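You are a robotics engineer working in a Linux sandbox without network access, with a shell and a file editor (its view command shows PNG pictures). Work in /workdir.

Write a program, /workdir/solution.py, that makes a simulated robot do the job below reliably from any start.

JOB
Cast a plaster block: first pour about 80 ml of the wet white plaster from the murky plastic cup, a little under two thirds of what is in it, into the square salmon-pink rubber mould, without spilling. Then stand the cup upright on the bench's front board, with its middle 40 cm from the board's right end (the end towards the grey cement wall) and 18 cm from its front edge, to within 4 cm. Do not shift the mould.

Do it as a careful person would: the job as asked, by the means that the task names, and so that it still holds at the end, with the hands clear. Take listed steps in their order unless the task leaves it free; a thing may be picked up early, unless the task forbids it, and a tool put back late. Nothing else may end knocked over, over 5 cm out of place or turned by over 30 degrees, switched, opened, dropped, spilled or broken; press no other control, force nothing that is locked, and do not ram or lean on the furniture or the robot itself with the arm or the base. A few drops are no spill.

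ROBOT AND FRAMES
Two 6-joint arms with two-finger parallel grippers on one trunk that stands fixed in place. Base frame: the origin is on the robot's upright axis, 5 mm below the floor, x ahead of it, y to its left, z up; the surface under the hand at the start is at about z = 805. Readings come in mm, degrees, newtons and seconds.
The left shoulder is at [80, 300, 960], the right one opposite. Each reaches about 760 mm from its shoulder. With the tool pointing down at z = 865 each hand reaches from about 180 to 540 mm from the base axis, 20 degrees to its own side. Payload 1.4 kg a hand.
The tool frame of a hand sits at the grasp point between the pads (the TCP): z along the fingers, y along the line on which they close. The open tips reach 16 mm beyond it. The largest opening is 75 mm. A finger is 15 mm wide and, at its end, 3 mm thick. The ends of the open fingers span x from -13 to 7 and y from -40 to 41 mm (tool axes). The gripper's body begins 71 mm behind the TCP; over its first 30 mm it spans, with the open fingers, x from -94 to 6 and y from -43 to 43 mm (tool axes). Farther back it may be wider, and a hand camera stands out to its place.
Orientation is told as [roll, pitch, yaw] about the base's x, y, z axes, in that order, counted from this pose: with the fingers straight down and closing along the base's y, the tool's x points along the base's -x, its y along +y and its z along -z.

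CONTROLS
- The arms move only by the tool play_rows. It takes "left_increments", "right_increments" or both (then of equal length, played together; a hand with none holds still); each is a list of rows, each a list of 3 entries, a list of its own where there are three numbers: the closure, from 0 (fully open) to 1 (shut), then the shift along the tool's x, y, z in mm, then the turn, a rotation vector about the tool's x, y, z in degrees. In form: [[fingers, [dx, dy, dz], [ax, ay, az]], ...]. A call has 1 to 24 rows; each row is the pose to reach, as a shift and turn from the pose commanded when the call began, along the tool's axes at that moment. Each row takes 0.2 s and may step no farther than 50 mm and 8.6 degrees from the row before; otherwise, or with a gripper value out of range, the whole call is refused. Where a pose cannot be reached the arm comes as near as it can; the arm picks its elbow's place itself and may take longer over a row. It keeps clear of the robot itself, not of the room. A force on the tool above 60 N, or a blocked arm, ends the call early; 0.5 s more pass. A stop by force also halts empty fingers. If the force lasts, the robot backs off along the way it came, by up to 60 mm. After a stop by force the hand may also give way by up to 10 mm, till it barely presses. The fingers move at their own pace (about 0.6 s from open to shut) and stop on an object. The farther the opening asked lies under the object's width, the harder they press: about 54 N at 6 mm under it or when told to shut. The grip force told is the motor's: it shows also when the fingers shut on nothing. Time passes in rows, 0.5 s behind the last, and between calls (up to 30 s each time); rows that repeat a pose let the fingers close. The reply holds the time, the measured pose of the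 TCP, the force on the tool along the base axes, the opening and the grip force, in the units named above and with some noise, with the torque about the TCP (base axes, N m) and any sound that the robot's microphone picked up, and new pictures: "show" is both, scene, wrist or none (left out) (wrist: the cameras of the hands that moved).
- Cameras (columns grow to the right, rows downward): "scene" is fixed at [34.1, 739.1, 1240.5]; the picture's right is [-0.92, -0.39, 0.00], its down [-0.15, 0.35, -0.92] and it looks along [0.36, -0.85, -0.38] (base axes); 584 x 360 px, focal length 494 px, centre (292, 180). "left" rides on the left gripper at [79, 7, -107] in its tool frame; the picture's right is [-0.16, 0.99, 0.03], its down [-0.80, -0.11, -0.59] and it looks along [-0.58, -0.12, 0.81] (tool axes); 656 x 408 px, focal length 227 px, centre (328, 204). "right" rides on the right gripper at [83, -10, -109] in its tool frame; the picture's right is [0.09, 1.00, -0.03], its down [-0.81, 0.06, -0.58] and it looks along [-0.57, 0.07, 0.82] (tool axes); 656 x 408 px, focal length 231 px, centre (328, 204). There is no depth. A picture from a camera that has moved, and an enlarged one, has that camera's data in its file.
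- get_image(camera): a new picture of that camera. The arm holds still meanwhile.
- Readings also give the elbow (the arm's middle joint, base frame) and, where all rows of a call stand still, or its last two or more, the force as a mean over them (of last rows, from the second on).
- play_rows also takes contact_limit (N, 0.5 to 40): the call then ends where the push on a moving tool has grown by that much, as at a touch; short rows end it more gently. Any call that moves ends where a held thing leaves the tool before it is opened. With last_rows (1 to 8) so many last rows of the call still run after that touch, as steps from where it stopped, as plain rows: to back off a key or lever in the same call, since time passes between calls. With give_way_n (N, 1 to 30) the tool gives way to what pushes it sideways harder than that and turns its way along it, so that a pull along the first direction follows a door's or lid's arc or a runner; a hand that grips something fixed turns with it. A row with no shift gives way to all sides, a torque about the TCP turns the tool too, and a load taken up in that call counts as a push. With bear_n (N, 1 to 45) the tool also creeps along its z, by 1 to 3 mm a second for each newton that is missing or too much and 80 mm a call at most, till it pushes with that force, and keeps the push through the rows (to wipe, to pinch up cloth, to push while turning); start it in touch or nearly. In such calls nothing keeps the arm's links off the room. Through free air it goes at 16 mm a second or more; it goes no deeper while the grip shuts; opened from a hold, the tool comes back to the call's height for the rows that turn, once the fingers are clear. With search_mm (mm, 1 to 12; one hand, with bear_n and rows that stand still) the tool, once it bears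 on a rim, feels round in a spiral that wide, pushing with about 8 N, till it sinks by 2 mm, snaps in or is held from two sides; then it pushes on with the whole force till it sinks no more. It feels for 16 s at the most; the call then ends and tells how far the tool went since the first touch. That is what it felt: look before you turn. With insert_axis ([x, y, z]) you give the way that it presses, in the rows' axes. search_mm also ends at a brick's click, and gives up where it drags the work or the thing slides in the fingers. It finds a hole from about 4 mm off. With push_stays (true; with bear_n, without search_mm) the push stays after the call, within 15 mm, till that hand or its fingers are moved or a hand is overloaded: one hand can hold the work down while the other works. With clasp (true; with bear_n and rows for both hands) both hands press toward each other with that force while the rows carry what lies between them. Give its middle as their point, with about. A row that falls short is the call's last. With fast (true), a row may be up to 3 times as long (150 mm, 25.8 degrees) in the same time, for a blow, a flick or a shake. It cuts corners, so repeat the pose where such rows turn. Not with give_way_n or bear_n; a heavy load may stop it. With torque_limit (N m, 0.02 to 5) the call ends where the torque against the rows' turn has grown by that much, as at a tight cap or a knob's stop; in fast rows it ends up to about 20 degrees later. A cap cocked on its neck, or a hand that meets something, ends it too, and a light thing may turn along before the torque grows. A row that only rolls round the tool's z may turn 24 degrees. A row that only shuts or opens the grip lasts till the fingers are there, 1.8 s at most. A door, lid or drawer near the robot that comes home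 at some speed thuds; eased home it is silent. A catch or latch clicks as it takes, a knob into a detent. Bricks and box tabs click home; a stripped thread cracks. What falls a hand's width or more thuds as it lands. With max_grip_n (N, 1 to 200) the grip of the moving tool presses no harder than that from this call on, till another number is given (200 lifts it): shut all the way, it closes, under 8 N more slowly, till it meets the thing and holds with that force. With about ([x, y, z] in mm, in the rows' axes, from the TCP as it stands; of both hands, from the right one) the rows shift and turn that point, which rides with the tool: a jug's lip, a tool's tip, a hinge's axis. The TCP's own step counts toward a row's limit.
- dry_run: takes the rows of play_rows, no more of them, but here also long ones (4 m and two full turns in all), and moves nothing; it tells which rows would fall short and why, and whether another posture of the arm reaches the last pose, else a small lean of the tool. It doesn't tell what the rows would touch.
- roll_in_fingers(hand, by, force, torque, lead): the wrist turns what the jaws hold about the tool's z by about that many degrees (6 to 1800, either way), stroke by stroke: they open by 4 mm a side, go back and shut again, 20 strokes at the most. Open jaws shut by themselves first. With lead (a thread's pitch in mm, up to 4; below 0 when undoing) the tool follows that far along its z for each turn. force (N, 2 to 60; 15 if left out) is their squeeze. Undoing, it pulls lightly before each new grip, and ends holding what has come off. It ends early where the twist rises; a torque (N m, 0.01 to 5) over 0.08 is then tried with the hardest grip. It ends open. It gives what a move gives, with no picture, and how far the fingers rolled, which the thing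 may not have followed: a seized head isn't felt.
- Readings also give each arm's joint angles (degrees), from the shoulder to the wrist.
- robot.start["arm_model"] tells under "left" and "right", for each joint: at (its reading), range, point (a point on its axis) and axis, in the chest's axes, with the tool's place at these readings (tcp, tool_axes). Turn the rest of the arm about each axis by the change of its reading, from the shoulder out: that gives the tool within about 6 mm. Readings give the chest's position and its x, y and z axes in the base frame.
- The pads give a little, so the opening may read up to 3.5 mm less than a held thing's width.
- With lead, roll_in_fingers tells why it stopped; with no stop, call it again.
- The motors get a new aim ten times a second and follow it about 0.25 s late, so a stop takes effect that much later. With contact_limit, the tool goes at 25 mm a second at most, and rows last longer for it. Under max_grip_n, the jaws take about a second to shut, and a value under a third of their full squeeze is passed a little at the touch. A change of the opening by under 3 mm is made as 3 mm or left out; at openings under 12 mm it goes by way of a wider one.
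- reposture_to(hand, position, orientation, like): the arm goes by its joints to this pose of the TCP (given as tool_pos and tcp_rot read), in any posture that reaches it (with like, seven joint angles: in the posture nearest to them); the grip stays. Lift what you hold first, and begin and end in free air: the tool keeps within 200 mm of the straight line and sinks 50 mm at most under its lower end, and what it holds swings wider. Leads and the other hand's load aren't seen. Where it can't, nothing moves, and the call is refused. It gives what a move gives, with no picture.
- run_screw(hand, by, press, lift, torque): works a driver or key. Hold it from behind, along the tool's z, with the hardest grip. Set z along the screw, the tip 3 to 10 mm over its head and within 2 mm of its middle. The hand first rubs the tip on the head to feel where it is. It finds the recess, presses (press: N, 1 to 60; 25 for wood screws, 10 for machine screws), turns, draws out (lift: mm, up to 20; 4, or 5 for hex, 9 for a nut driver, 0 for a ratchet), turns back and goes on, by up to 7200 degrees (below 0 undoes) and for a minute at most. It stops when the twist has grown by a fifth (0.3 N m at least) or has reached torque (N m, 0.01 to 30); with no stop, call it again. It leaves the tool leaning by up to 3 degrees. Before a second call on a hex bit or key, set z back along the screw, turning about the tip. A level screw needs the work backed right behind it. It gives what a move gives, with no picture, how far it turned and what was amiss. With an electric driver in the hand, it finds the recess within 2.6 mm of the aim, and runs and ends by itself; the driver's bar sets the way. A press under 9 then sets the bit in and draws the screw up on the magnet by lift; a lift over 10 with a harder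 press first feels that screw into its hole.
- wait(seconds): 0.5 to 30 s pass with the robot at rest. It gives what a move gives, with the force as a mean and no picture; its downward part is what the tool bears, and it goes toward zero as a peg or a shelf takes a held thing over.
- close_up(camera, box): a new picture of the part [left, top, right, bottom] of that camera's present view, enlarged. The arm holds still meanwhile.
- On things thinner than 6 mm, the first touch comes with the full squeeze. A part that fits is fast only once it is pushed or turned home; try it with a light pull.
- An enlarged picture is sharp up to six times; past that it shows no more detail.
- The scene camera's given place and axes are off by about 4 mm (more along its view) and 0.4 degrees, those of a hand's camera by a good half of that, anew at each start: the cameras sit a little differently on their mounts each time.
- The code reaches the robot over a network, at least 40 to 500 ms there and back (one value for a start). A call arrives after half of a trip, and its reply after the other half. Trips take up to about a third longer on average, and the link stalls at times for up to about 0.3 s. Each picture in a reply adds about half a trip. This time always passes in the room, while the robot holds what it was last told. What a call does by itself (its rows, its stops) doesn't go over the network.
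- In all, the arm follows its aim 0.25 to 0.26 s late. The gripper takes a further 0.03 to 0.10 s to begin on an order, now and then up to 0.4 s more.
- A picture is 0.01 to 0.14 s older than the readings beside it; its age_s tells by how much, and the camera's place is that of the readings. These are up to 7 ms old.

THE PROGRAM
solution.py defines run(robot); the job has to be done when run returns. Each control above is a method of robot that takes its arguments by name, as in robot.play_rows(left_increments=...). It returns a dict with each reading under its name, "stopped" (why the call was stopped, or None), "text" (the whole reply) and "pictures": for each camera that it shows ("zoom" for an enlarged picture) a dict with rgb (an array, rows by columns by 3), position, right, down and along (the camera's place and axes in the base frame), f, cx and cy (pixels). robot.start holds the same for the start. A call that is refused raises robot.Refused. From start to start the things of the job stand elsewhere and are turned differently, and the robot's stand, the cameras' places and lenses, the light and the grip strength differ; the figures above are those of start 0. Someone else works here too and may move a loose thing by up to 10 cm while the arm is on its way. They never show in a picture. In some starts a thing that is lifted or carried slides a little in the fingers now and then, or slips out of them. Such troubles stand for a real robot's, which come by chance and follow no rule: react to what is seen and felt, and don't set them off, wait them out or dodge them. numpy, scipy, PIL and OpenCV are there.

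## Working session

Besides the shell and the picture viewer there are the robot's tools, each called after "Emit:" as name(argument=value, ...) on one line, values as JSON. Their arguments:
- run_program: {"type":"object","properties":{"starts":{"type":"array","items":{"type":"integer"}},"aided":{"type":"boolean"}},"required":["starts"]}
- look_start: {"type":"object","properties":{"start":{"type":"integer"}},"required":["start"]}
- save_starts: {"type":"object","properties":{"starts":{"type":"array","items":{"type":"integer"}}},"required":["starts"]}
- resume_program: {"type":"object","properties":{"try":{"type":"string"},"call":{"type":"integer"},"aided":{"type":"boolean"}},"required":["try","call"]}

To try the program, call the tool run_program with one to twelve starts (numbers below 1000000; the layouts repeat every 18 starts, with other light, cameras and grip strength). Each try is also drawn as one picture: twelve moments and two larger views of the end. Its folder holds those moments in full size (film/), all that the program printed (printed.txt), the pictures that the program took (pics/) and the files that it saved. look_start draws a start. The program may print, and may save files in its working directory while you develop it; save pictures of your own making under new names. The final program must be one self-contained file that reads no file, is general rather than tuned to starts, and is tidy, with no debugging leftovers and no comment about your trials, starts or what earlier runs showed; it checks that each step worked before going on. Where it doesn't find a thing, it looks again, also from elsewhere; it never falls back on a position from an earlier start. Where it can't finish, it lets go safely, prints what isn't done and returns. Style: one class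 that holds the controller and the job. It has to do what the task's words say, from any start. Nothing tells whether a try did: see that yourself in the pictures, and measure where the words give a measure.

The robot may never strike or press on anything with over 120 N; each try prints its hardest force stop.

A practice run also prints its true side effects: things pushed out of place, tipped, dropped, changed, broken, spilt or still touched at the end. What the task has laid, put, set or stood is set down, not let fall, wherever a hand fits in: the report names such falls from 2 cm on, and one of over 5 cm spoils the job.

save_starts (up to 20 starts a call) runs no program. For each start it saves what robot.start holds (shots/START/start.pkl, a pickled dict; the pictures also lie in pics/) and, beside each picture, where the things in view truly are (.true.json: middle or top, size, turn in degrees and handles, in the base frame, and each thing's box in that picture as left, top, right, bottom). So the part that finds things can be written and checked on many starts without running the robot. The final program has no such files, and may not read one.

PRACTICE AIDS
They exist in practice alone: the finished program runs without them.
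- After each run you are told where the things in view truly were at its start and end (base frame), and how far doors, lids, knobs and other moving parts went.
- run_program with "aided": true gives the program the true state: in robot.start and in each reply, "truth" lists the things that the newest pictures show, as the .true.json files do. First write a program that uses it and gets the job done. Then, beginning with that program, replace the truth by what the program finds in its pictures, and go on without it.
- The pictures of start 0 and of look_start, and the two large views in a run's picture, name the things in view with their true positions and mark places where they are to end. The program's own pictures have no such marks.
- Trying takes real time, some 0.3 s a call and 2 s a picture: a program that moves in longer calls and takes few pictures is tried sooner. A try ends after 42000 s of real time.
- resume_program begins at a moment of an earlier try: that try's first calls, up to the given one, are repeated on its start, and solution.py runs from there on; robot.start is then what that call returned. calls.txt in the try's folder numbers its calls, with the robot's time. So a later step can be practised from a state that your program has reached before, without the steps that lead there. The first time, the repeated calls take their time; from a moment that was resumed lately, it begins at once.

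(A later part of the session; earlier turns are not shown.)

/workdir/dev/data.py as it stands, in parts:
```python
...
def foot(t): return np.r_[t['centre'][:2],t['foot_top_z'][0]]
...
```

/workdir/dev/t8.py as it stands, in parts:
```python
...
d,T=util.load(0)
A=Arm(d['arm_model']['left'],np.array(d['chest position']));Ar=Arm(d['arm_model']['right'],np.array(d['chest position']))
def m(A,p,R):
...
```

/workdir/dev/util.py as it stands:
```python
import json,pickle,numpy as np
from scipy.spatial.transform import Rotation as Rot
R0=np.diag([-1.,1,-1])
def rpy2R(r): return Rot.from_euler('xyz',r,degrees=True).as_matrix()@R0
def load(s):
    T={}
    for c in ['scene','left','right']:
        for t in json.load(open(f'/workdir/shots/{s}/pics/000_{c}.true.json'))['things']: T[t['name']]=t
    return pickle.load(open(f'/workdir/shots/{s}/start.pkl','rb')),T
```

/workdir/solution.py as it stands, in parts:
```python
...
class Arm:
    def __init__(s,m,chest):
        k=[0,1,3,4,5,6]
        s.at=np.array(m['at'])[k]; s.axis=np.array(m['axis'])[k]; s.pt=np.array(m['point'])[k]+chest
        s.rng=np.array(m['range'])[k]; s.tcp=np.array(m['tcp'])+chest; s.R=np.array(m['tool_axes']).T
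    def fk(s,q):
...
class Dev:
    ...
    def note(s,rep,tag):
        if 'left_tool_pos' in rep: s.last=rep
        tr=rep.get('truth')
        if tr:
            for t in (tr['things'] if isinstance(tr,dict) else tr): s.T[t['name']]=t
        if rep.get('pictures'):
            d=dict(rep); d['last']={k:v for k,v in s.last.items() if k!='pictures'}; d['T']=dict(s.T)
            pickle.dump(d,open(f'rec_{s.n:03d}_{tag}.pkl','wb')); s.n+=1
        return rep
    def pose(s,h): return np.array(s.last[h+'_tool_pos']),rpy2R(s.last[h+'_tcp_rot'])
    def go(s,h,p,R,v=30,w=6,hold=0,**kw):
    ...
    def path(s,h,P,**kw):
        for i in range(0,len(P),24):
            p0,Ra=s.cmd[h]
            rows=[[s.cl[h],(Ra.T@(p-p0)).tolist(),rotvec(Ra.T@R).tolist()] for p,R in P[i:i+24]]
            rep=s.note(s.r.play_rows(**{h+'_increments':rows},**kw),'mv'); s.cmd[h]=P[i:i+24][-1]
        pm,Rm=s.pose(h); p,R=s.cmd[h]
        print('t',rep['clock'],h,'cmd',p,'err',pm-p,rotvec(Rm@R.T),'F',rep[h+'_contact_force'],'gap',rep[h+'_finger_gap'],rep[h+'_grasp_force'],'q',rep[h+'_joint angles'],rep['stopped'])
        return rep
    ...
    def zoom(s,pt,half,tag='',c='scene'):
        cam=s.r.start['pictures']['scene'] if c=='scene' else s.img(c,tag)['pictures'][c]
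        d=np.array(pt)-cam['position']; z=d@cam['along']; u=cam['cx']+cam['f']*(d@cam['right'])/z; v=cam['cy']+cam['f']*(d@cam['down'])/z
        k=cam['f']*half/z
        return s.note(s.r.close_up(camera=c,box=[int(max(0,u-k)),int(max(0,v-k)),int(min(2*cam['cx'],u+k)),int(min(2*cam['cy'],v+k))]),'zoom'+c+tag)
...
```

```bash
cd /workdir/dev; cat > main.py <<'E'
"""Cast a plaster block: pour 80 ml from the cup into the mould, then stand the cup at its place.

The left arm does the work. Its readings are degrees off, so it steers by outlines fitted to the
pictures of its own camera. The right hand stays above the board's right end and watches.
Units are mm, degrees and ml. A "thing" is a record with a foot (the middle of its underside) and
a frame whose rows are its front, its left and its upright axis.
"""
from itertools import product
from types import SimpleNamespace as Record

import cv2
import numpy as np
from scipy import ndimage, optimize
from scipy.spatial.transform import Rotation

DOSE, DOSE_SLACK = 80.0, 4.0
PLACE_FROM_FRONT, PLACE_FROM_END, PLACE_SLACK = 180.0, 400.0, 25.0

CUP_HEIGHT, CUP_FOOT, CUP_TAPER, CUP_LIP, CUP_WALL, CUP_FLOOR = 85.0, 24.0, 0.106, 34.2, 1.0, 2.0
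MOULD_HALF, MOULD_WALL, MOULD_HEIGHT = 65.0, 8.0, 28.0
BOARD_DEPTH, CORNICE_CREST, ROUGH_BOARD_Z = 277.0, 23.0, 800.0

GRIP_HEIGHT, GRIP_DIP, GRIP_FORCE = 33.0, 37.0, 25.0
APPROACH = [(75, 100), (62, 62), (50, 10), (25, 2), (0, 0)]  # stops behind and above the grip
POUR_SIDE, POUR_CLEARANCE, CARRY_HEIGHT = 50.0, 22.0, 46.0
LOOKOUTS = {"left": [(350, 190, 995), (290, 80, 995), (300, 340, 1000)],
            "right": [(310, -330, 1000), (260, -380, 1000), (360, -390, 995)]}

UP = np.array([0.0, 0.0, 1.0])
TOOL_DOWN = np.diag([-1.0, 1.0, -1.0])
LIGHT, OLIVE, RED = 0, 1, 2  # colour channels of a view


# ---------------------------------------------------------------- geometry

def rot(vector):
    return Rotation.from_rotvec(vector, degrees=True).as_matrix()


def rotvec(matrix):
    return Rotation.from_matrix(matrix).as_rotvec(degrees=True)


def length(vector):
    return np.linalg.norm(vector, axis=-1)


def unit(vector):
    return vector / np.maximum(length(vector), 1e-9)[..., None]


def angle_between(a, b):
    return np.degrees(np.arccos(np.clip(a @ b, -1, 1)))


def direction(heading):
    return rot(UP * heading)[:, 0]


def frame_of(axis, towards):
    side = unit(np.cross(axis, towards))
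    return np.array([np.cross(side, axis), side, axis])


def standing(foot, heading=0.0, axis=UP):
    return Record(foot=np.array(foot, float), frame=frame_of(axis, direction(heading)))


def shifted(thing, offset):
    """The thing moved along its own axes."""
    return Record(foot=thing.foot + np.array(offset) @ thing.frame, frame=thing.frame)


def turned(thing, turn, pivot):
    return Record(foot=pivot + turn @ (thing.foot - pivot), frame=thing.frame @ turn.T)


def cup_radius(height):
    return CUP_FOOT + CUP_TAPER * height


def cup_volume(level, tilt):
    """What the cup holds when it leans by tilt and the surface cuts its axis at that level."""
    heights = CUP_FLOOR + (CUP_HEIGHT - CUP_FLOOR) * (np.arange(500) + 0.5) / 500
    radius = cup_radius(heights) - CUP_WALL
    chord = np.clip((heights - level) / (radius * max(np.tan(np.radians(tilt)), 0.01)), -1, 1)
    areas = radius ** 2 * (np.arccos(chord) - chord * np.sqrt(1 - chord ** 2))
    return areas.mean() * (CUP_HEIGHT - CUP_FLOOR) / 1000


def brim_tilt(volume):
    """The tilt at which this volume stands level with the lip."""
    def excess(tilt):
        drop = (cup_radius(CUP_HEIGHT) - CUP_WALL) * np.tan(np.radians(tilt))
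        return cup_volume(CUP_HEIGHT - drop, tilt) - np.clip(volume, 3, 190)
    return optimize.brentq(excess, 0, 85)


def joint_margin(arm, position, axes):
    """How far the joints stay from their limits at a tool pose; below zero if out of reach."""
    angles = arm.at
    for _ in range(40):
        turn, shift, pins, points = np.eye(3), np.zeros(3), [], []
        for pin, point, step in zip(arm.axis, arm.point, rot(arm.axis * (angles - arm.at)[:, None])):
            pins.append(turn @ pin)
            points.append(turn @ point + shift)
            turn, shift = turn @ step, shift + turn @ (point - step @ point)
        tcp = turn @ arm.tcp + shift
        error = np.r_[position - arm.chest - tcp, 200 * np.radians(rotvec(axes @ arm.tool_axes @ turn.T))]
        if length(error) < 0.5:
            return min((angles - arm.range[:, 0]).min(), (arm.range[:, 1] - angles).min())
        jacobian = np.hstack([np.cross(pins, tcp - points), 200 * np.array(pins)])
        change = np.degrees(np.linalg.solve(jacobian @ jacobian.T + 25 * np.eye(6), jacobian @ error))
        angles = np.clip(angles + change / max(1, abs(change).max() / 20), *arm.range.T)
    return -length(error)


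# ---------------------------------------------------------------- pictures

def make_view(picture):
    """A camera with its picture in log colours, whose differences don't depend on the light."""
    r, g, b = np.moveaxis(np.log(picture["rgb"].astype(np.float32) + 10), 2, 0)
    return Record(eye=np.array(picture["position"], float),
                  axes=np.array([picture["right"], picture["down"], picture["along"]], float),
                  f=picture["f"], centre=np.array([picture["cx"], picture["cy"]]) - 0.5,
                  colour=np.dstack([(r + g + b) / 3, 2 * g - r - b, r - g]), free=np.ones(r.shape, np.uint8))


def project(view, points):
    local = (points - view.eye) @ view.axes.T
    return view.centre + view.f * local[..., :2] / np.maximum(local[..., 2:], 1.0)


def pixels_per_mm(view, point):
    return view.f / max((point - view.eye) @ view.axes[2], 60)


def sample(image, pixels):
    flat = np.clip(pixels.reshape(-1, 2), -9, 9999).astype(np.float32)
    found = cv2.remap(image, np.resize(flat, (len(flat) // 1000 + 1, 1000, 2)), None, cv2.INTER_LINEAR)
    return found.reshape((-1,) + image.shape[2:])[:len(flat)].reshape(pixels.shape[:-1] + image.shape[2:])


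def mask_gripper(view, tcp, axes, gap, fingers):
    parts = [list(product((-94, 7), (-60, 60), (-64, -85))), list(product((-94, 0), (-45, 45), (-80, -150)))]
    for side in (-1, 1) if fingers else ():
        parts.append([(x, side * (gap / 2 + y), 18) for x in (-13, 7) for y in (0, 5)]
                     + [(x, side * (gap / 2 + y), -62) for x in (-94, 7) for y in (0, 33)])
    for part in parts:
        corners = project(view, tcp + np.array(part) @ axes.T).round().astype(np.int32)
        cv2.fillConvexPoly(view.free, cv2.convexHull(corners), 0)


def contrast(view, image, inner, outer, limit):
    """The step in the image between pairs of points, as a share of limit, and which pairs are in sight."""
    inner, outer = project(view, inner), project(view, outer)
    seen = sample(view.free, inner) * sample(view.free, outer)
    return np.clip((sample(image, inner) - sample(image, outer)) / limit, -1, 1) * seen, seen


def cup_scores(view, feet, _heading):
    """How much it looks as if an olive cup with a bright filling stood on each of the feet."""
    colour = cv2.GaussianBlur(view.colour, (0, 0), 1.1)
    away = unit((feet - view.eye) * [1, 1, 0])
    frames = np.stack([away, np.cross(UP, away), np.broadcast_to(UP, away.shape)], 1)

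    def place(pairs):
        return [feet[:, None] + np.array(spots, float) @ frames for spots in zip(*pairs)]

    inner, outer = place([((0, s * (cup_radius(h) - 6), h), (0, s * (cup_radius(h) + 7), h))
                          for s in (-1, 1) for h in range(10, 80, 11)]
                         + [((-18, s, 8), (-32, 1.5 * s, -5)) for s in (-10, 10)]
                         + [((28, s, 79), (42, 1.4 * s, 93)) for s in (-15, 0, 15)])
    wall, seen = contrast(view, colour[..., OLIVE] - 0.3 * colour[..., LIGHT], inner, outer, 0.1)
    wall = (wall - 0.3 * seen).mean(1)
    level, above = 0.7 * CUP_HEIGHT, 0.87 * CUP_HEIGHT
    inner, outer = place([((16, s, level), (28, 1.4 * s, above)) for s in (-10, 0, 10)]
                         + [((16, s, level), (-25, s, level / 2)) for s in (-10, 10)]
                         + [((14, 1.2 * s, level), (10, 3.1 * s, above)) for s in (-10, 10)])
    ray = view.eye - inner
    at_rim = inner + ray * (CUP_HEIGHT - level) / np.maximum(ray[..., 2:], 1) - feet[:, None]
    bare = length(at_rim[..., :2]) < CUP_LIP - 2
    plaster, seen = contrast(view, colour[..., LIGHT], inner, outer, np.where(bare, 0.7, 0.15))
    return (0.6 * wall + 0.4 * ((plaster - 0.3 * seen) * np.where(bare, 1.5, 0.7)).mean(1)) / 0.7


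def mould_scores(view, feet, heading):
    """How much it looks as if a square salmon wall stood round each of the feet."""
    salmon = cv2.GaussianBlur(view.colour @ np.float32([0.25, -0.5, 1.0]), (0, 0), 0.9)
    ring = np.array([rot(UP * (heading + turn)) @ [1, along, 0]
                     for turn in range(0, 360, 90) for along in np.linspace(-0.85, 0.85, 5)])
    inner = feet[:, None] + ring * (MOULD_HALF - MOULD_WALL / 2) + UP * MOULD_HEIGHT
    outer = feet[:, None] + ring * (MOULD_HALF + 12)
    outer[..., 2] += MOULD_HEIGHT * (((view.eye - outer) * np.repeat(ring[2::5], 5, 0)).sum(-1) < 0)
    step, seen = contrast(view, salmon, inner, outer, 0.2)
    return (step - 0.3 * seen).mean(1) / 0.7


# An outline is a list of (straight pieces, a point inside, which colour channels fall on going out).

def chords(points):
    return np.stack([points[:-1], points[1:]], 1)


def arc(radius, height, start, end, count):
    angle = np.linspace(start, end, count + 1)
    radius = radius * (1 + (angle[1] - angle[0]) ** 2 / 12)
    return chords(np.c_[radius * np.cos(angle), radius * np.sin(angle), np.full(count + 1, height)])


def cup_outline(view, cup):
    frame = frame_of(cup.frame[2], view.eye - cup.foot)
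    reach, _, height = frame @ (view.eye - cup.foot)
    limb = np.arccos(np.clip(cup_radius(height) / reach, -0.95, 0.95))
    near, far = (-limb, limb), (limb, 2 * np.pi - limb)
    heights = np.linspace(4, CUP_HEIGHT - 7, 8)
    radii = cup_radius(heights)
    sides = [chords(np.c_[radii * np.cos(limb), s * radii * np.sin(limb), heights]) for s in (-1, 1)]
    outer_rim, inner_rim = (far, near) if height > CUP_HEIGHT else (near, far)
    middle = UP * CUP_HEIGHT / 2
    edges = [(np.vstack(sides), middle, (0, 1, 0)),
             (arc(CUP_FOOT, 0.3, *(near if height > 0 else far), 6), middle, (0, 1, 0)),
             (arc(CUP_LIP, CUP_HEIGHT, *outer_rim, 8), middle, (0, 1, 0))]
    if abs(height - CUP_HEIGHT) > 0.18 * reach:
        edges.append((arc(CUP_LIP, CUP_HEIGHT, *inner_rim, 8)[1:-1], UP * CUP_HEIGHT, (1, 0, 0)))
    return [(cup.foot + pieces @ frame, cup.foot + inside @ frame, fall) for pieces, inside, fall in edges]


def mould_outline(view, mould):
    edges = []
    for turn in range(0, 360, 90):
        frame = rot(UP * turn) @ mould.frame
        if frame[0] @ (view.eye - mould.foot) > MOULD_HALF + 10:
            lines = [(MOULD_HALF - 0.5, 1, (1, 0, 0.5)), (MOULD_HALF - MOULD_WALL + 0.5, MOULD_HEIGHT - 0.5, (0, 0, 0))]
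        else:
            lines = [(MOULD_HALF - 0.7, MOULD_HEIGHT - 0.7, (0.5, 0, 1))]
        for half, height, fall in lines:
            pieces = chords(np.linspace((half, 9 - half, height), (half, half - 9, height), 6))
            edges.append((mould.foot + pieces @ frame, mould.foot + frame[2] * MOULD_HEIGHT, fall))
    return edges


def board_outline(_view, board):
    """From the front right corner: front edge, right end, and foot and crest of the cornice behind."""
    lines = [((0, 10, 0), (0, 650, 0), 14, (0.5, 0, 1)),
             ((10, 0, 0), (BOARD_DEPTH - 15, 0, 0), 10, (1, 0, 0.5)),
             ((BOARD_DEPTH, 10, 0), (BOARD_DEPTH, 750, 0), 12, (1, 0, 0)),
             ((BOARD_DEPTH + 2, 10, CORNICE_CREST), (BOARD_DEPTH + 2, 750, CORNICE_CREST), 10, (-1, 0, 0))]
    inside = shifted(board, [BOARD_DEPTH / 2, 200, 0]).foot
    return [(board.foot + chords(np.linspace(start, end, count + 1)) @ board.frame, inside, fall)
            for start, end, count, fall in lines]


CUP = Record(name="cup", height=CUP_HEIGHT, radius=52, scores=cup_scores, outline=cup_outline, quality=1.1)
MOULD = Record(name="mould", height=MOULD_HEIGHT, radius=80, scores=mould_scores, outline=mould_outline, quality=0.8)
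BOARD = Record(name="board", height=0, outline=board_outline, quality=1.45)


def edge_evidence(view, outline, reach, blur):
    """For each piece of an outline, how edge-like the picture is at offsets along the piece's normal."""
    pieces = np.vstack([edge[0] for edge in outline])
    inside, falls = (np.vstack([np.broadcast_to(edge[k], (len(edge[0]), 3)) for edge in outline]) for k in (1, 2))
    ends = project(view, pieces)
    middle, along = ends.mean(1), ends[:, 1] - ends[:, 0]
    normal = unit(along[:, ::-1] * [1, -1])
    normal *= np.where(((middle - project(view, inside)) * normal).sum(1) < 0, -1, 1)[:, None]
    step = blur / 2.5
    count = int(reach / step) + 30
    spots = (middle[:, None, None] + np.arange(-count, count + 1)[:, None, None] * step * normal[:, None, None]
             + np.linspace(-0.48, 0.48, 24)[:, None] * along[:, None, None])
    colour = cv2.GaussianBlur(view.colour, (0, 0), step) if step > 0.8 else view.colour
    drop = -6.3 * ndimage.gaussian_filter1d(sample(colour, spots).mean(2), 2.5, axis=1, order=1)
    seen = ndimage.minimum_filter1d(sample(view.free, spots).min(2), 11, axis=1) > 0
    seen[:, [0, -1]] = False
    drop /= 1.5 * np.median(np.abs(drop[seen]), axis=0) + 0.003 if seen.any() else 1
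    strength = 2.5 * np.tanh(np.log1p((drop ** 2).sum(-1) / 4) / 2.5) + 0.8 * np.tanh((drop * falls[:, None]).sum(-1) / 3)
    usual = (strength * seen).sum(1, keepdims=True) / np.maximum(seen.sum(1, keepdims=True), 1)
    return pieces.mean(1), normal / step, np.where(seen, strength - usual, 0.3), seen


def fit(view, kind, thing, spread):
    """Shift and turn a thing, from coarse to fine, till its outline lies on the picture's edges.

    spread tells how far off it may be: three shifts and three turns, along the base's axes.
    """
    random = np.random.default_rng(0)
    spread, total = np.array(spread, float) + 1e-3, np.zeros(6)
    scale, width = pixels_per_mm(view, thing.foot), max(spread[:3].max(), 4)
    for share, blur in ((1, width / 6), (0.4, width / 12), (0.2, 0.4), (0.08, 0.3)):
        spots, normal, table, seen = edge_evidence(view, kind.outline(view, thing), 3 * share * width * scale,
                                                   max(blur * scale, 1.0))
        middle = shifted(thing, UP * kind.height / 2).foot
        motions = list(np.eye(3)) + [np.cross(axis, spots - middle) for axis in np.radians(np.eye(3))]
        slopes = np.array([((project(view, spots + m / 2) - project(view, spots - m / 2)) * normal).sum(1)
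                           for m in motions])
        rows, zero = np.arange(len(table)), table.shape[1] // 2
        mean, scatter = np.zeros(6), np.diag((share * spread) ** 2)
        for count in [12000] + [1500] * 9:
            changes = random.multivariate_normal(mean, scatter, count)
            changes[0] = mean
            at = np.clip(zero + changes @ slopes, 0, 2 * zero - 1e-3)
            low = at.astype(int)
            found = table[rows, low] * (1 + low - at) + table[rows, low + 1] * (at - low)
            best = np.argsort(0.5 * (((total + changes) / spread) ** 2).sum(1) - found.sum(1))[:40]
            mean, scatter = changes[best[:10]].mean(0), 1.5 * np.cov(changes[best].T) + 1e-8 * np.eye(6)
        change = changes[best[0]]
        total += change
        thing = turned(thing, rot(change[3:]), middle)
        thing.foot += change[:3]
    visible = seen[rows, low[best[0]]]
    thing.quality = found[best[0]][visible].sum() / max(visible.sum(), 0.6 * len(visible))
    return thing


def plaster_volume(view, cup, up, least, most):
    """The volume in the cup, from the near and the far shore of the plaster; None if they don't show."""
    frame = frame_of(cup.frame[2], view.eye - cup.foot)
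    tilt, slope = angle_between(up, frame[2]), -(frame @ up)[:2] / (frame @ up)[2]
    levels = [h for h in np.arange(CUP_FLOOR, CUP_HEIGHT, 0.3) if least <= cup_volume(h, tilt) <= most]
    leans = np.radians(np.arange(-6, 6.1, 1.0))
    level, ahead, aside = (grid.reshape(-1, 1, 1) for grid in np.meshgrid(levels, leans, leans))
    angle = np.radians(np.linspace(-58, 58, 24) + [[0], [180]])
    rise = (slope[0] + ahead) * np.cos(angle) + (slope[1] + aside) * np.sin(angle)
    radius = (cup_radius(level) - CUP_WALL) / (1 - CUP_TAPER * rise)
    shores = cup.foot + np.stack([radius * np.cos(angle), radius * np.sin(angle), level + radius * rise], -1) @ frame
    light = cv2.GaussianBlur(view.colour[..., LIGHT], (0, 0), 0.5 * pixels_per_mm(view, cup.foot))
    steps, _ = contrast(view, light, shores + 0.8 * up, shores - 0.8 * up, 1)
    scores = np.sqrt(np.abs(np.arcsinh(steps / 0.03).mean(-1))).sum(-1) - 10 * (ahead ** 2 + aside ** 2).ravel()
    best = scores.argmax()
    view.debug = (scores[best], shores[best], level.ravel()[best], tilt)  #DEV
    return cup_volume(level.ravel()[best], tilt) if scores[best] > 1.8 else None


# ---------------------------------------------------------------- the controller and the job

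class PlasterCaster:
    """Steps that fail raise RuntimeError; the cup is then stood down and the job taken up again."""

    def __init__(self, robot):
        self.robot = robot
        self.readings = robot.start
        model = {key: np.array(value, float) for key, value in robot.start["arm_model"]["left"].items()}
        joints = model["axis"].any(axis=1)
        self.arm = Record(chest=np.array(robot.start["chest position"]), tcp=model["tcp"], tool_axes=model["tool_axes"],
                          **{key: model[key][joints] for key in ("at", "range", "point", "axis")})
        self.commanded_axes = {hand: self.pose(hand)[1] for hand in LOOKOUTS}
        self.holding = False
        self.grip = None  # the cup in the tool's frame
        self.site = None  # where the cup last stood, as the left hand sees it
        self.mould = None  # as the survey saw it
        self.target = None  # the mould as the left hand sees it, while the cup is over it
        self.place = None  # where the cup is to end, as the right hand sees it
        self.tilt = 0.0
        self.content = None
        self.poured = 0.0
        self.placed = False

    # ---- moving

    def pose(self, hand="left"):
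        turn = Rotation.from_euler("xyz", self.readings[hand + "_tcp_rot"], degrees=True).as_matrix()
        return np.array(self.readings[hand + "_tool_pos"], float), turn @ TOOL_DOWN

    def move(self, poses, speed=15.0, spin=5.0, hand="left", **options):
        """Go through poses, at so many mm and degrees a row. Steps count from the readings, which cancels sag."""
        path = [self.pose(hand)]
        for position, axes in poses:
            start, start_axes = path[-1]
            shift, turn = position - start, rotvec(axes @ start_axes.T)
            count = int(max(length(shift) / speed, length(turn) / spin)) + 1
            path += [(start + shift * i / count, rot(turn * i / count) @ start_axes) for i in range(1, count + 1)]
        closure = float(self.holding and hand == "left")
        for first in range(0, len(path) - 1, 24):
            (start, start_axes), commanded = path[first], self.commanded_axes[hand]
            rows = [[closure, ((position - start) @ commanded).tolist(), (rotvec(axes @ start_axes.T) @ commanded).tolist()]
                    for position, axes in path[first + 1:first + 25]]
            self.readings = self.robot.play_rows(**{hand + "_increments": rows}, **options)
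            self.commanded_axes[hand] = commanded @ rot(rows[-1][2])
            if self.readings["stopped"] or length(rotvec(self.commanded_axes[hand] @ self.pose(hand)[1].T)) > 10:
                self.commanded_axes[hand] = self.pose(hand)[1]
            if closure and not self.cup_in_fingers():
                raise RuntimeError("the cup is not in the fingers")
            if self.readings["stopped"]:
                raise RuntimeError(f"the {hand} arm was stopped: {self.readings['stopped']}")

    def settle(self, pose, tolerance=3.0, **options):
        """Go to a pose and take out what the soft joints leave over."""
        for _ in range(4):
            self.move([pose], **options)
            position, axes = self.pose()
            miss = max(length(pose[0] - position), 2 * length(rotvec(pose[1] @ axes.T)))
            if miss < tolerance:
                return
        if miss > tolerance + 10:
            raise RuntimeError("the left arm does not reach its pose")

    def set_fingers(self, shut):
        self.holding = shut
        self.move([self.pose()] * 6, max_grip_n=GRIP_FORCE)

    def cup_in_fingers(self):
        return self.holding and self.readings["left_finger_gap"] > 1.6 * CUP_FOOT

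    def held_cup(self):
        position, axes = self.pose()
        return Record(foot=position + axes @ self.grip.foot, frame=self.grip.frame @ axes.T)

    def tool_for(self, cup):
        """The tool's pose that has the cup in the grip."""
        axes = cup.frame.T @ self.grip.frame
        return cup.foot - axes @ self.grip.foot, axes

    def azimuth(self, point):
        x, y, _ = point - self.arm.chest - self.arm.point[0]
        return np.degrees(np.arctan2(y, x))

    def site_at(self, point):
        """A spot on the board as the left hand will see it: the error of its readings swings with the arm."""
        swing = rot(UP * (self.azimuth(point) - self.azimuth(self.site.foot)))
        return standing([*point[:2], self.site.foot[2]], axis=swing @ self.site.frame[2])

    def grip_heading(self, foot):
        """The side from which to reach a cup, keeping the low hand camera off the mould."""
        def merit(swing):
            cup = standing(foot, self.azimuth(foot) + swing)
            track = np.array([shifted(cup, [-back, 0, 0]).foot for back in range(60, 220, 10)])
            outside = np.abs((track - self.mould.foot) @ self.mould.frame[:2].T) - MOULD_HALF
            margin = min(joint_margin(self.arm, *self.tool_for(shifted(cup, [-back, 0, up])))
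                         for back, up in (APPROACH[0], (-15, 0), (-15, 70)))
            return min(length(np.maximum(outside, 0)).min(), 60) + 3 * min(margin, 15) - 0.3 * abs(swing)
        return self.azimuth(foot) + max(range(-60, 61, 6), key=merit)

    def go_to_lookout(self, hand, number):
        position, axes = self.pose(hand)
        lookout = np.array(LOOKOUTS[hand][number], float)
        rise = [(np.r_[position[:2], lookout[2] - 30], axes)] if position[2] < lookout[2] - 60 else []
        self.move(rise + [(lookout, TOOL_DOWN)], speed=30, spin=6, hand=hand)

    # ---- seeing

    def view(self, camera, middle=None, radius=None, fingers=True):
        """A picture; with middle and radius, enlarged on that ball."""
        view = make_view(self.robot.get_image(camera=camera)["pictures"][camera])
        if middle is not None:
            spot, half = project(view, middle), radius * pixels_per_mm(view, middle)
            box = np.clip([spot - half, spot + half], 0, view.free.shape[::-1]).astype(int)
            if (box[1] - box[0]).min() > 20 and 2 * half < len(view.free):
                view = make_view(self.robot.close_up(camera=camera, box=box.ravel().tolist())["pictures"]["zoom"])
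        if camera in LOOKOUTS:
            mask_gripper(view, *self.pose(camera), self.readings[camera + "_finger_gap"], fingers)
        return view

    def measure(self, camera, kind, guess, shift, lean, fingers=True):
        """The thing as this camera sees it, about shift and lean from the guess; None if it isn't there."""
        view = self.view(camera, shifted(guess, UP * kind.height / 2).foot, kind.radius + 2.5 * shift, fingers)
        thing = fit(view, kind, guess, [shift, shift, shift, lean, lean, 5 * (kind is MOULD)])
        thing.view = view
        self.debug = thing  #DEV
        return thing if thing.quality > kind.quality else None

    def search(self, kind, cameras):
        """Look over the board for the likeliest spots and check them close up."""
        x, y = np.meshgrid(np.arange(230, 640, 5.0), np.arange(-320, 480, 5.0), indexing="ij")
        feet = np.c_[x.ravel(), y.ravel(), np.full(x.size, ROUGH_BOARD_Z)]
        headings = range(0, 90, 10) if kind is MOULD else [0]
        maps = {}
        for camera in cameras:
            view = self.view(camera)
            maps[camera] = np.array([kind.scores(view, feet, heading) for heading in headings])
        votes = sum(ndimage.maximum_filter(np.maximum(scores.max(0), 0).reshape(x.shape), 7) ** 2
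                    for scores in maps.values()).ravel()
        for _ in range(3):
            distance = length(feet - feet[votes.argmax()])
            votes[distance < 60] = 0
            for camera, scores in maps.items():
                heading, spot = np.unravel_index(np.where(distance < 35, scores, -1).argmax(), scores.shape)
                if scores[heading, spot] > 0.1:
                    guess = standing(feet[spot], headings[heading])
                    thing = self.measure(camera, kind, guess, 9, 0.5 if camera == "scene" else 2.5)
                    if thing:
                        return thing
        return None

    def find(self, kind):
        for number in range(len(LOOKOUTS["left"])):
            self.go_to_lookout("left", number)
            thing = self.search(kind, ("scene", "left", "right"))
            if thing:
                return thing
        raise RuntimeError(f"no upright {kind.name} is to be seen")

    def find_place(self):
        for number in range(len(LOOKOUTS["right"])):
            self.go_to_lookout("right", number)
            view = self.view("right")
            board = max((fit(view, BOARD, standing([x, y, ROUGH_BOARD_Z]), [25, 25, 9, 2, 2, 5])
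                         for x in range(230, 360, 60) for y in range(-620, -370, 60)), key=lambda b: b.quality)
            self.log_board(view, board)  #DEV
            if board.quality > BOARD.quality:
                return shifted(board, [PLACE_FROM_FRONT, PLACE_FROM_END, 0])
        raise RuntimeError("the board's front edge and right end are not to be seen")

    def watch_mould(self):
        """Follow the mould if someone has moved it."""
        self.mould = (self.measure("scene", MOULD, self.mould, 5, 0.5) or self.search(MOULD, ("scene", "right"))
                      or self.mould)

    def watch_grip(self):
        """See how the cup sits in the fingers now."""
        for shift, lean in ((3, 3), (8, 8)):
            cup = self.measure("left", CUP, self.held_cup(), shift, lean, fingers=False)
            if cup:
                position, axes = self.pose()
                self.grip = Record(foot=(cup.foot - position) @ axes, frame=frame_of(cup.frame[2] @ axes, UP))
                return cup
        raise RuntimeError("the cup is not to be seen in the fingers")

    # ---- the job

    def pick_up(self):
        self.mould = self.find(MOULD)
        cup = self.find(CUP)
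        dip = np.radians(GRIP_DIP)
        frame = frame_of(np.array([-np.cos(dip), 0, -np.sin(dip)]), UP)
        self.grip = shifted(Record(foot=np.zeros(3), frame=frame), [1, 0, -GRIP_HEIGHT])
        heading = self.grip_heading(cup.foot)
        for stop, (back, up) in enumerate(APPROACH):
            self.site = standing(cup.foot, heading, cup.frame[2])
            self.settle(self.tool_for(shifted(self.site, [-back, 0, up])), tolerance=2.5 + up / 10, speed=8 + up / 5)
            cup = self.measure("left", CUP, self.site, *((5, 1) if stop else (15, 3)), fingers=back > 30)
            if not cup or (stop and length(cup.foot - self.site.foot) > 6 + back / 5):
                raise RuntimeError("the cup is not where it was")
            if not stop:
                self.content = plaster_volume(cup.view, cup, cup.frame[2], 10, 175)
                if not self.content:
                    raise RuntimeError("the plaster's level is not to be seen")
        self.site = standing(cup.foot, heading, cup.frame[2])
        self.placed = False
        self.set_fingers(shut=True)
        self.watch_grip()
        self.settle(self.tool_for(shifted(self.site, UP * CARRY_HEIGHT)), tolerance=6, speed=8)
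        self.watch_grip()

    def pouring_pose(self, tilt, heading, extra=0.0):
        """The tool's pose with the cup's lip over the mould's middle and its foot clear of the wall."""
        cup = standing(self.target.foot, heading, self.target.frame[2])
        up, out = cup.frame[2], direction(POUR_SIDE) @ cup.frame
        hang = CUP_HEIGHT * np.cos(np.radians(tilt)) - (CUP_LIP - CUP_FOOT) * np.sin(np.radians(tilt))
        lip = cup.foot + up * (MOULD_HEIGHT + POUR_CLEARANCE + extra + max(hang, 10))
        cup.foot = lip - CUP_LIP * out - CUP_HEIGHT * up
        return self.tool_for(turned(cup, rot(np.cross(up, out) * tilt), lip))

    def tip(self, tilt, pace=4.0, extra=0.0):
        """Turn the cup about its lip, by pace degrees a row."""
        tilts = np.linspace(self.tilt, tilt, int(abs(tilt - self.tilt) / pace) + 2)[1:]
        self.tilt = tilt
        self.move([self.pouring_pose(t, self.heading, extra) for t in tilts], speed=20, spin=7)

    def pour(self):
        site = self.site_at(self.mould.foot)
        self.target = Record(foot=site.foot, frame=frame_of(site.frame[2], self.mould.frame[0]))
        self.heading = max(self.azimuth(site.foot) + np.array([20, 30, 10]), key=lambda heading: min(
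            20, *(joint_margin(self.arm, *self.pouring_pose(tilt, heading)) for tilt in (0, 40, 80))))
        self.settle(self.pouring_pose(0, self.heading, 5), tolerance=6)
        self.view("left")  #DEV
        look_tilt = min(30, brim_tilt(self.content) - 14)
        self.tip(look_tilt, extra=10)
        lag, expected = 0.0, None
        for stage in range(6):
            cup = self.watch_grip()
            for shift in (14, 5) if not stage else (5,):
                target = self.measure("left", MOULD, self.target, shift, 2)
                if not target:
                    raise RuntimeError("the mould is not where it was")
                self.target = target
                if shift > 5:
                    self.settle(self.pouring_pose(look_tilt, self.heading, 10))
            if expected:
                left = plaster_volume(cup.view, cup, self.target.frame[2], expected - 25, self.content + 4) or expected
                self.poured += self.content - left
                self.content, lag = left, np.clip(last_tilt - brim_tilt(left), -8, 12)
            if self.poured > DOSE - DOSE_SLACK:
                break
            rest = DOSE - self.poured
            expected = self.content - (0.92 * rest if rest > 25 else rest)
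            last_tilt = brim_tilt(expected) + lag
            self.tip(min(brim_tilt(self.content) + lag, last_tilt) - 4)
            if last_tilt - self.tilt > 14:
                self.tip(last_tilt - 7, pace=1.5)
            self.tip(last_tilt, pace=1.5)
            self.view("scene", self.mould.foot + 40 * UP, 110)  #DEV
            self.readings = self.robot.wait(seconds=2.5)
            self.view("left")  #DEV
            self.tip(look_tilt, pace=6, extra=10)
            self.readings = self.robot.wait(seconds=2)
        self.tip(0)
        self.readings = self.robot.wait(seconds=2)
        self.target = None
        if self.poured <= DOSE - DOSE_SLACK:
            raise RuntimeError("too little plaster comes out")

    def stand_down(self, site):
        """Lower the cup till the board stops the hand, and open."""
        self.settle(self.tool_for(shifted(site, UP * 16)), speed=8)
        heights = [self.pose()[0][2]]
        while len(heights) < 4 or heights[-3] - heights[-1] > 2.5:
            if len(heights) > 16:
                raise RuntimeError("the cup does not meet the board")
            position, axes = self.pose()
            self.move([(position - 4 * site.frame[2], axes)])
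            heights.append(self.pose()[0][2])
        self.site = self.held_cup()
        self.view("left")  #DEV
        self.set_fingers(shut=False)
        self.view("left")  #DEV

    def withdraw(self):
        position, axes = self.pose()
        if position[2] < ROUGH_BOARD_Z + CUP_HEIGHT + 50:
            back = -unit(axes[:, 2] * [1, 1, 0])
            self.move([(position + 30 * back + 8 * UP, axes), (position + 70 * back + 45 * UP, axes)], speed=8)
        self.go_to_lookout("left", 0)

    def put_in_place(self):
        site = self.site_at(self.place.foot)
        site = standing(site.foot, self.grip_heading(site.foot), site.frame[2])
        self.watch_grip()
        self.move([self.tool_for(shifted(site, UP * CARRY_HEIGHT))])
        self.watch_grip()
        self.settle(self.tool_for(shifted(site, UP * 30)), speed=8)
        cup = self.measure("right", CUP, shifted(self.place, UP * 30), 14, 2)
        if cup:
            site.foot[:2] = (self.held_cup().foot + shifted(self.place, UP * 30).foot - cup.foot)[:2]
        self.stand_down(site)
        self.withdraw()
        cup = self.measure("right", CUP, self.place, 8, 1) or self.find(CUP)
        if length((cup.foot - self.place.foot)[:2]) > PLACE_SLACK:
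            raise RuntimeError("the cup stands off its place")
        self.placed = True

    def let_go(self):
        """Right the cup, stand it where it stood before, and take the hand away."""
        if self.cup_in_fingers():
            if self.tilt:
                self.tip(0, pace=6)
            self.move([self.tool_for(shifted(self.site, UP * CARRY_HEIGHT))])
            self.stand_down(self.site)
        elif self.holding:
            self.set_fingers(shut=False)
        self.tilt = 0.0
        self.withdraw()

    def work(self):
        for _ in range(4):
            try:
                self.place = self.place or self.find_place()
                self.pick_up()
                if self.poured <= DOSE - DOSE_SLACK:
                    self.pour()
                self.put_in_place()
                print(f"Poured {self.poured:.0f} ml; the cup stands at its place.")
                return
            except (RuntimeError, self.robot.Refused) as trouble:
                print(f"Starting afresh: {trouble}.")
                self.let_go()
        print(f"Not done: {self.poured:.0f} of {DOSE:.0f} ml are poured and the cup is not at its place.")


def run(robot):
    PlasterCaster(robot).work()
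E
cat > hook.py <<'E'


import pickle, traceback, time, builtins
np.set_printoptions(precision=1, suppress=True, linewidth=200)
LOG = open('log.txt', 'w')
def log(*a): builtins.print(*a, file=LOG, flush=True)
def print(*a): builtins.print(*a); log('PRINT', *a)
class Proxy:
    def __init__(s, r): s.r = r; s.start = r.start; s.Refused = r.Refused; s.T = {}; s.calls = 0; s.note(r.start)
    def note(s, rep):
        for t in rep.get('truth') or []: s.T[t['name']] = t
        if rep.get('pictures'): s.pic = list(rep['pictures'].values())[0]
        if rep.get('stopped') or 'sound' in rep.get('text', '').lower() or 'heard' in rep.get('text', '').lower(): log('TEXT', s.calls, rep.get('stopped'), rep['text'][:1500])
        return rep
    def __getattr__(s, n):
        def f(**k):
            s.calls += 1
            return s.note(getattr(s.r, n)(**k))
        return f
_pv = plaster_volume
def plaster_volume(view, cup, up, least, most):
    v = _pv(view, cup, up, least, most)
    log('  LEVEL', view.n, v, 'score %.2f level %.1f tilt %.1f' % (view.debug[0], *view.debug[2:]), 'range %.0f %.0f' % (least, most))
    pickle.dump(dict(up=up, least=least, most=most, v=v, debug=view.debug), open(f'lev_{view.n:03d}.pkl', 'wb'))
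    return v
class Dev(PlasterCaster):
    n = 0
    def where(s): return '>'.join(f.name for f in traceback.extract_stack()[:-2] if f.name in PlasterCaster.__dict__ and f.name not in ('work', 'move', 'view', 'measure'))
    def tr(s):
        c, m = s.robot.T.get('murky plastic cup'), s.robot.T.get('square block mould')
        return f"TRUE cup {c['centre']} t{c['tilt']} z{c['foot_top_z'][0]} mould {m['centre']}" if c and m else ''
    def view(s, camera, middle=None, radius=None, fingers=True):
        v = super().view(camera, middle, radius, fingers); s.n += 1; v.n = s.n
        g = s.grip
        pickle.dump(dict(pic=s.robot.pic, camera=camera, fingers=fingers, where=s.where(), T=dict(s.robot.T), tilt=s.tilt, grip=g and (g.foot, g.frame),
                         last={k: x for k, x in s.readings.items() if k not in ('pictures', 'text')}), open(f'v_{s.n:03d}.pkl', 'wb'))
        log(' view', s.n, camera, s.where(), s.tr())
        return v
    def measure(s, camera, kind, guess, shift, lean, fingers=True):
        r = super().measure(camera, kind, guess, shift, lean, fingers); t = s.debug
        log('  FIT', s.n, camera, kind.name, 'ok' if r else 'NO', 'q%.2f' % t.quality, t.foot, 'd', t.foot - guess.foot, 'turn', rotvec(t.frame.T @ guess.frame), 'tilt %.1f' % angle_between(t.frame[2], UP))
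        pickle.dump(dict(kind=kind.name, guess=(guess.foot, guess.frame), shift=shift, lean=lean, out=(t.foot, t.frame), q=t.quality, ok=bool(r)), open(f'fit_{s.n:03d}.pkl', 'wb'))
        return r
    def log_board(s, view, b):
        log('  FIT', s.n, 'right board q%.2f' % b.quality, b.foot, rotvec(b.frame.T))
        pickle.dump(dict(kind='board', out=(b.foot, b.frame), q=b.quality, ok=b.quality > BOARD.quality), open(f'fit_{s.n:03d}.pkl', 'wb'))
    def move(s, poses, speed=15.0, spin=5.0, hand='left', **o):
        try: super().move(poses, speed, spin, hand, **o)
        finally:
            p, R = s.pose(hand); r = s.readings
            log('mv', s.robot.calls, 't', r['clock'], hand[0], s.where(), p, 'err', p - poses[-1][0], rotvec(R @ poses[-1][1].T), 'F', r[hand + '_contact_force'], 'gap', r[hand + '_finger_gap'], r[hand + '_grasp_force'], 'tilt %.1f' % s.tilt)
def run(robot):
    t = time.process_time(); d = Dev(Proxy(robot))
    def level(tag):
        for cams in (('scene',), ('right',)):
            c = d.search(CUP, cams)
            if c: log('CHECK', tag, cams[0], plaster_volume(c.view, c, c.frame[2], 5, 175), '%.2f' % c.view.debug[0])
    try:
        d.work(); log('END poured', d.poured, 'content', d.content, 'clock', d.readings['clock'], 'cpu', time.process_time() - t, 'calls', d.robot.calls); level('end')
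    except Exception:
        print(traceback.format_exc()[-900:])
E
cat main.py hook.py > ../solution.py; python3 -c "import ast;ast.parse(open('../solution.py').read())"; python3 -c "
from main import *
print(cup_volume(58.9,0),[(v,round(brim_tilt(v),1)) for v in(3,20,44,50,60,124,150,190)])
import util
d,T=util.load(0)
r=Record(start=d);p=PlasterCaster(r);print(joint_margin(p.arm,np.array([370,190,995.]),TOOL_DOWN),[joint_margin(p.arm,np.array(x,float),TOOL_DOWN) for x in LOOKOUTS['left']])"; df -h /workdir | tail -1
```

```text
123.50223555288477 [(3, 80.9), (20, 72.9), (44, 65.2), (50, 63.5), (60, 60.7), (124, 40.2), (150, 28.0), (190, 5.9)]
4.682992511669838 [np.float64(6.33495554336173), np.float64(6.3491043048493765), np.float64(7.9670632240478625)]
/dev/vda        252G  2.0G   80G   3% /
```

Emit:
run_program(starts=[0,1,2,3,4,5], aided=true)

```text
start 0: the program ran to its end; ended at 120 s after 112 calls; force stops 0; side effects: none; picture: runs/008_start0/film.png
truly, at the start (base frame, mm): murky plastic cup middle [398.0, 25.0, 847.0], turned 69.0 degrees; square block mould middle [434.0, 204.0, 819.0], turned 58.0 degrees; right of the front board top [433.0, -204.0, 805.0], turned -86.0 degrees; front cornice mould middle [587.0, 463.0, 821.0], turned -86.0 degrees; back cornice mould middle [746.0, 474.0, 821.0], turned -86.0 degrees
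truly, at the end (base frame, mm): murky plastic cup middle [473.0, -75.0, 847.0], turned 65.0 degrees; square block mould middle [434.0, 204.0, 819.0], turned 58.0 degrees; right of the front board top [433.0, -204.0, 805.0], turned -86.0 degrees; front cornice mould middle [587.0, 463.0, 821.0], turned -86.0 degrees
Poured 78 ml; the cup stands at its place.

start 1: the program ran to its end; ended at 30 s after 36 calls; force stops 0; side effects: cup broken; cup is still touched; picture: runs/008_start1/film.png
truly, at the start (base frame, mm): murky plastic cup middle [445.0, -17.0, 837.0], turned 49.0 degrees; square block mould middle [424.0, 237.0, 809.0], turned -46.0 degrees; right of the front board top [476.0, -211.0, 795.0], turned -89.0 degrees
truly, at the end (base frame, mm): murky plastic cup middle [440.0, -6.0, 856.0], turned 49.0 degrees; square block mould middle [424.0, 237.0, 809.0], turned -46.0 degrees; right of the front board top [476.0, -211.0, 795.0], turned -89.0 degrees
Starting afresh: the cup is not to be seen in the fingers.
p is not to be seen in the fingers

During handling of the above exception, another exception occurred:

Traceback (most recent call last):
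  File "solution.py", line 729, in run
    d.work(); log('END poured', d.poured, 'content', d.content, 'clock', d.readings['clock'], 'cpu', time.process_time() - t, 'calls', d.robot.calls); level('end')
    ~~~~~~^^
  File "solution.py", line 665, in work
    self.let_go()
    ~~~~~~~~~~~^^
  File "solution.py", line 646, in let_go
    self.move([self.tool_for(shifted(self.site, UP * CARRY_HEIGHT))])
    ~~~~~~~~~^^^^^^^^^^^^^^^^^^^^^^^^^^^^^^^^^^^^^^^^^^^^^^^^^^^^^^^^
  File "solution.py", line 718, in move
    try: super().move(poses, speed, spin, hand, **o)
         ~~~~~~~~~~~~^^^^^^^^^^^^^^^^^^^^^^^^^^^^^^^
  File "solution.py", line 382, in move
    raise RuntimeError("the cup is not in the fingers")
RuntimeError: the cup is not in the fingers

start 2: the program ran to its end; ended at 32 s after 36 calls; force stops 0; side effects: cup broken; cup is still touched; picture: runs/008_start2/film.png
truly, at the start (base frame, mm): murky plastic cup middle [422.0, -48.0, 840.0], turned -61.0 degrees; square block mould middle [492.0, 201.0, 811.0], turned -101.0 degrees; right of the front board top [413.0, -250.0, 797.0], turned -96.0 degrees; front cornice mould middle [681.0, 379.0, 813.0], turned -96.0 degrees
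truly, at the end (base frame, mm): murky plastic cup middle [413.0, -37.0, 853.0], turned -59.0 degrees; square block mould middle [492.0, 201.0, 811.0], turned -101.0 degrees; right of the front board top [413.0, -250.0, 797.0], turned -96.0 degrees
Starting afresh: the cup is not to be seen in the fingers.
p is not to be seen in the fingers

During handling of the above exception, another exception occurred:

Traceback (most recent call last):
  File "solution.py", line 729, in run
    d.work(); log('END poured', d.poured, 'content', d.content, 'clock', d.readings['clock'], 'cpu', time.process_time() - t, 'calls', d.robot.calls); level('end')
    ~~~~~~^^
  File "solution.py", line 665, in work
    self.let_go()
    ~~~~~~~~~~~^^
  File "solution.py", line 646, in let_go
    self.move([self.tool_for(shifted(self.site, UP * CARRY_HEIGHT))])
    ~~~~~~~~~^^^^^^^^^^^^^^^^^^^^^^^^^^^^^^^^^^^^^^^^^^^^^^^^^^^^^^^^
  File "solution.py", line 718, in move
    try: super().move(poses, speed, spin, hand, **o)
         ~~~~~~~~~~~~^^^^^^^^^^^^^^^^^^^^^^^^^^^^^^^
  File "solution.py", line 382, in move
    raise RuntimeError("the cup is not in the fingers")
RuntimeError: the cup is not in the fingers

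start 3: the program ran to its end; ended at 138 s after 115 calls; force stops 0; side effects: none; picture: runs/008_start3/film.png
truly, at the start (base frame, mm): murky plastic cup middle [362.0, 24.0, 840.0], turned 12.0 degrees; square block mould middle [493.0, 315.0, 812.0], turned -96.0 degrees; right of the front board top [413.0, -226.0, 798.0], turned -93.0 degrees; front cornice mould middle [648.0, 417.0, 814.0], turned -93.0 degrees; back cornice mould middle [807.0, 409.0, 814.0], turned -93.0 degrees
truly, at the end (base frame, mm): murky plastic cup middle [440.0, -105.0, 840.0], turned 5.0 degrees; square block mould middle [493.0, 315.0, 812.0], turned -96.0 degrees; right of the front board top [413.0, -226.0, 798.0], turned -93.0 degrees; front cornice mould middle [648.0, 417.0, 814.0], turned -93.0 degrees
Poured 77 ml; the cup stands at its place.

start 4: the program ran to its end; ended at 27 s after 37 calls; force stops 0; side effects: cup broken; cup is still touched; picture: runs/008_start4/film.png
truly, at the start (base frame, mm): murky plastic cup middle [424.0, -27.0, 852.0], turned 77.0 degrees; square block mould middle [478.0, 215.0, 823.0], turned -16.0 degrees; right of the front board top [409.0, -291.0, 809.0], turned -96.0 degrees; front cornice mould middle [678.0, 338.0, 825.0], turned -96.0 degrees; back cornice mould middle [837.0, 321.0, 825.0], turned -96.0 degrees
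truly, at the end (base frame, mm): murky plastic cup middle [427.0, -29.0, 876.0], turned 78.0 degrees; square block mould middle [478.0, 215.0, 823.0], turned -16.0 degrees; right of the front board top [409.0, -291.0, 809.0], turned -96.0 degrees; front cornice mould middle [678.0, 338.0, 825.0], turned -96.0 degrees
Starting afresh: the cup is not to be seen in the fingers.
ured', d.poured, 'content', d.content, 'clock', d.readings['clock'], 'cpu', time.process_time() - t, 'calls', d.robot.calls); level('end')
    ~~~~~~^^
  File "solution.py", line 665, in work
    self.let_go()
    ~~~~~~~~~~~^^
  File "solution.py", line 647, in let_go
    self.stand_down(self.site)
    ~~~~~~~~~~~~~~~^^^^^^^^^^^
  File "solution.py", line 604, in stand_down
    self.settle(self.tool_for(shifted(site, UP * 16)), speed=8)
    ~~~~~~~~~~~^^^^^^^^^^^^^^^^^^^^^^^^^^^^^^^^^^^^^^^^^^^^^^^^
  File "solution.py", line 389, in settle
    self.move([pose], **options)
    ~~~~~~~~~^^^^^^^^^^^^^^^^^^^
  File "solution.py", line 718, in move
    try: super().move(poses, speed, spin, hand, **o)
         ~~~~~~~~~~~~^^^^^^^^^^^^^^^^^^^^^^^^^^^^^^^
  File "solution.py", line 382, in move
    raise RuntimeError("the cup is not in the fingers")
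RuntimeError: the cup is not in the fingers

start 5: the program ran to its end; ended at 271 s after 248 calls; force stops 0; side effects: none; picture: runs/008_start5/film.png
truly, at the start (base frame, mm): murky plastic cup middle [473.0, 54.0, 844.0], turned 117.0 degrees; square block mould middle [389.0, 205.0, 816.0], turned 3.0 degrees; right of the front board top [467.0, -182.0, 802.0], turned -87.0 degrees; front cornice mould middle [636.0, 480.0, 818.0], turned -87.0 degrees; back cornice mould middle [796.0, 488.0, 818.0], turned -87.0 degrees
truly, at the end (base frame, mm): murky plastic cup middle [462.0, 46.0, 844.0], turned 117.0 degrees; square block mould middle [389.0, 205.0, 816.0], turned 3.0 degrees; right of the front board top [467.0, -182.0, 802.0], turned -87.0 degrees
Starting afresh: the mould is not where it was.
Starting afresh: the cup is not to be seen in the fingers.
Starting afresh: the mould is not where it was.
Starting afresh: the mould is not where it was.
Not done: 0 of 80 ml are poured and the cup is not at its place.
```

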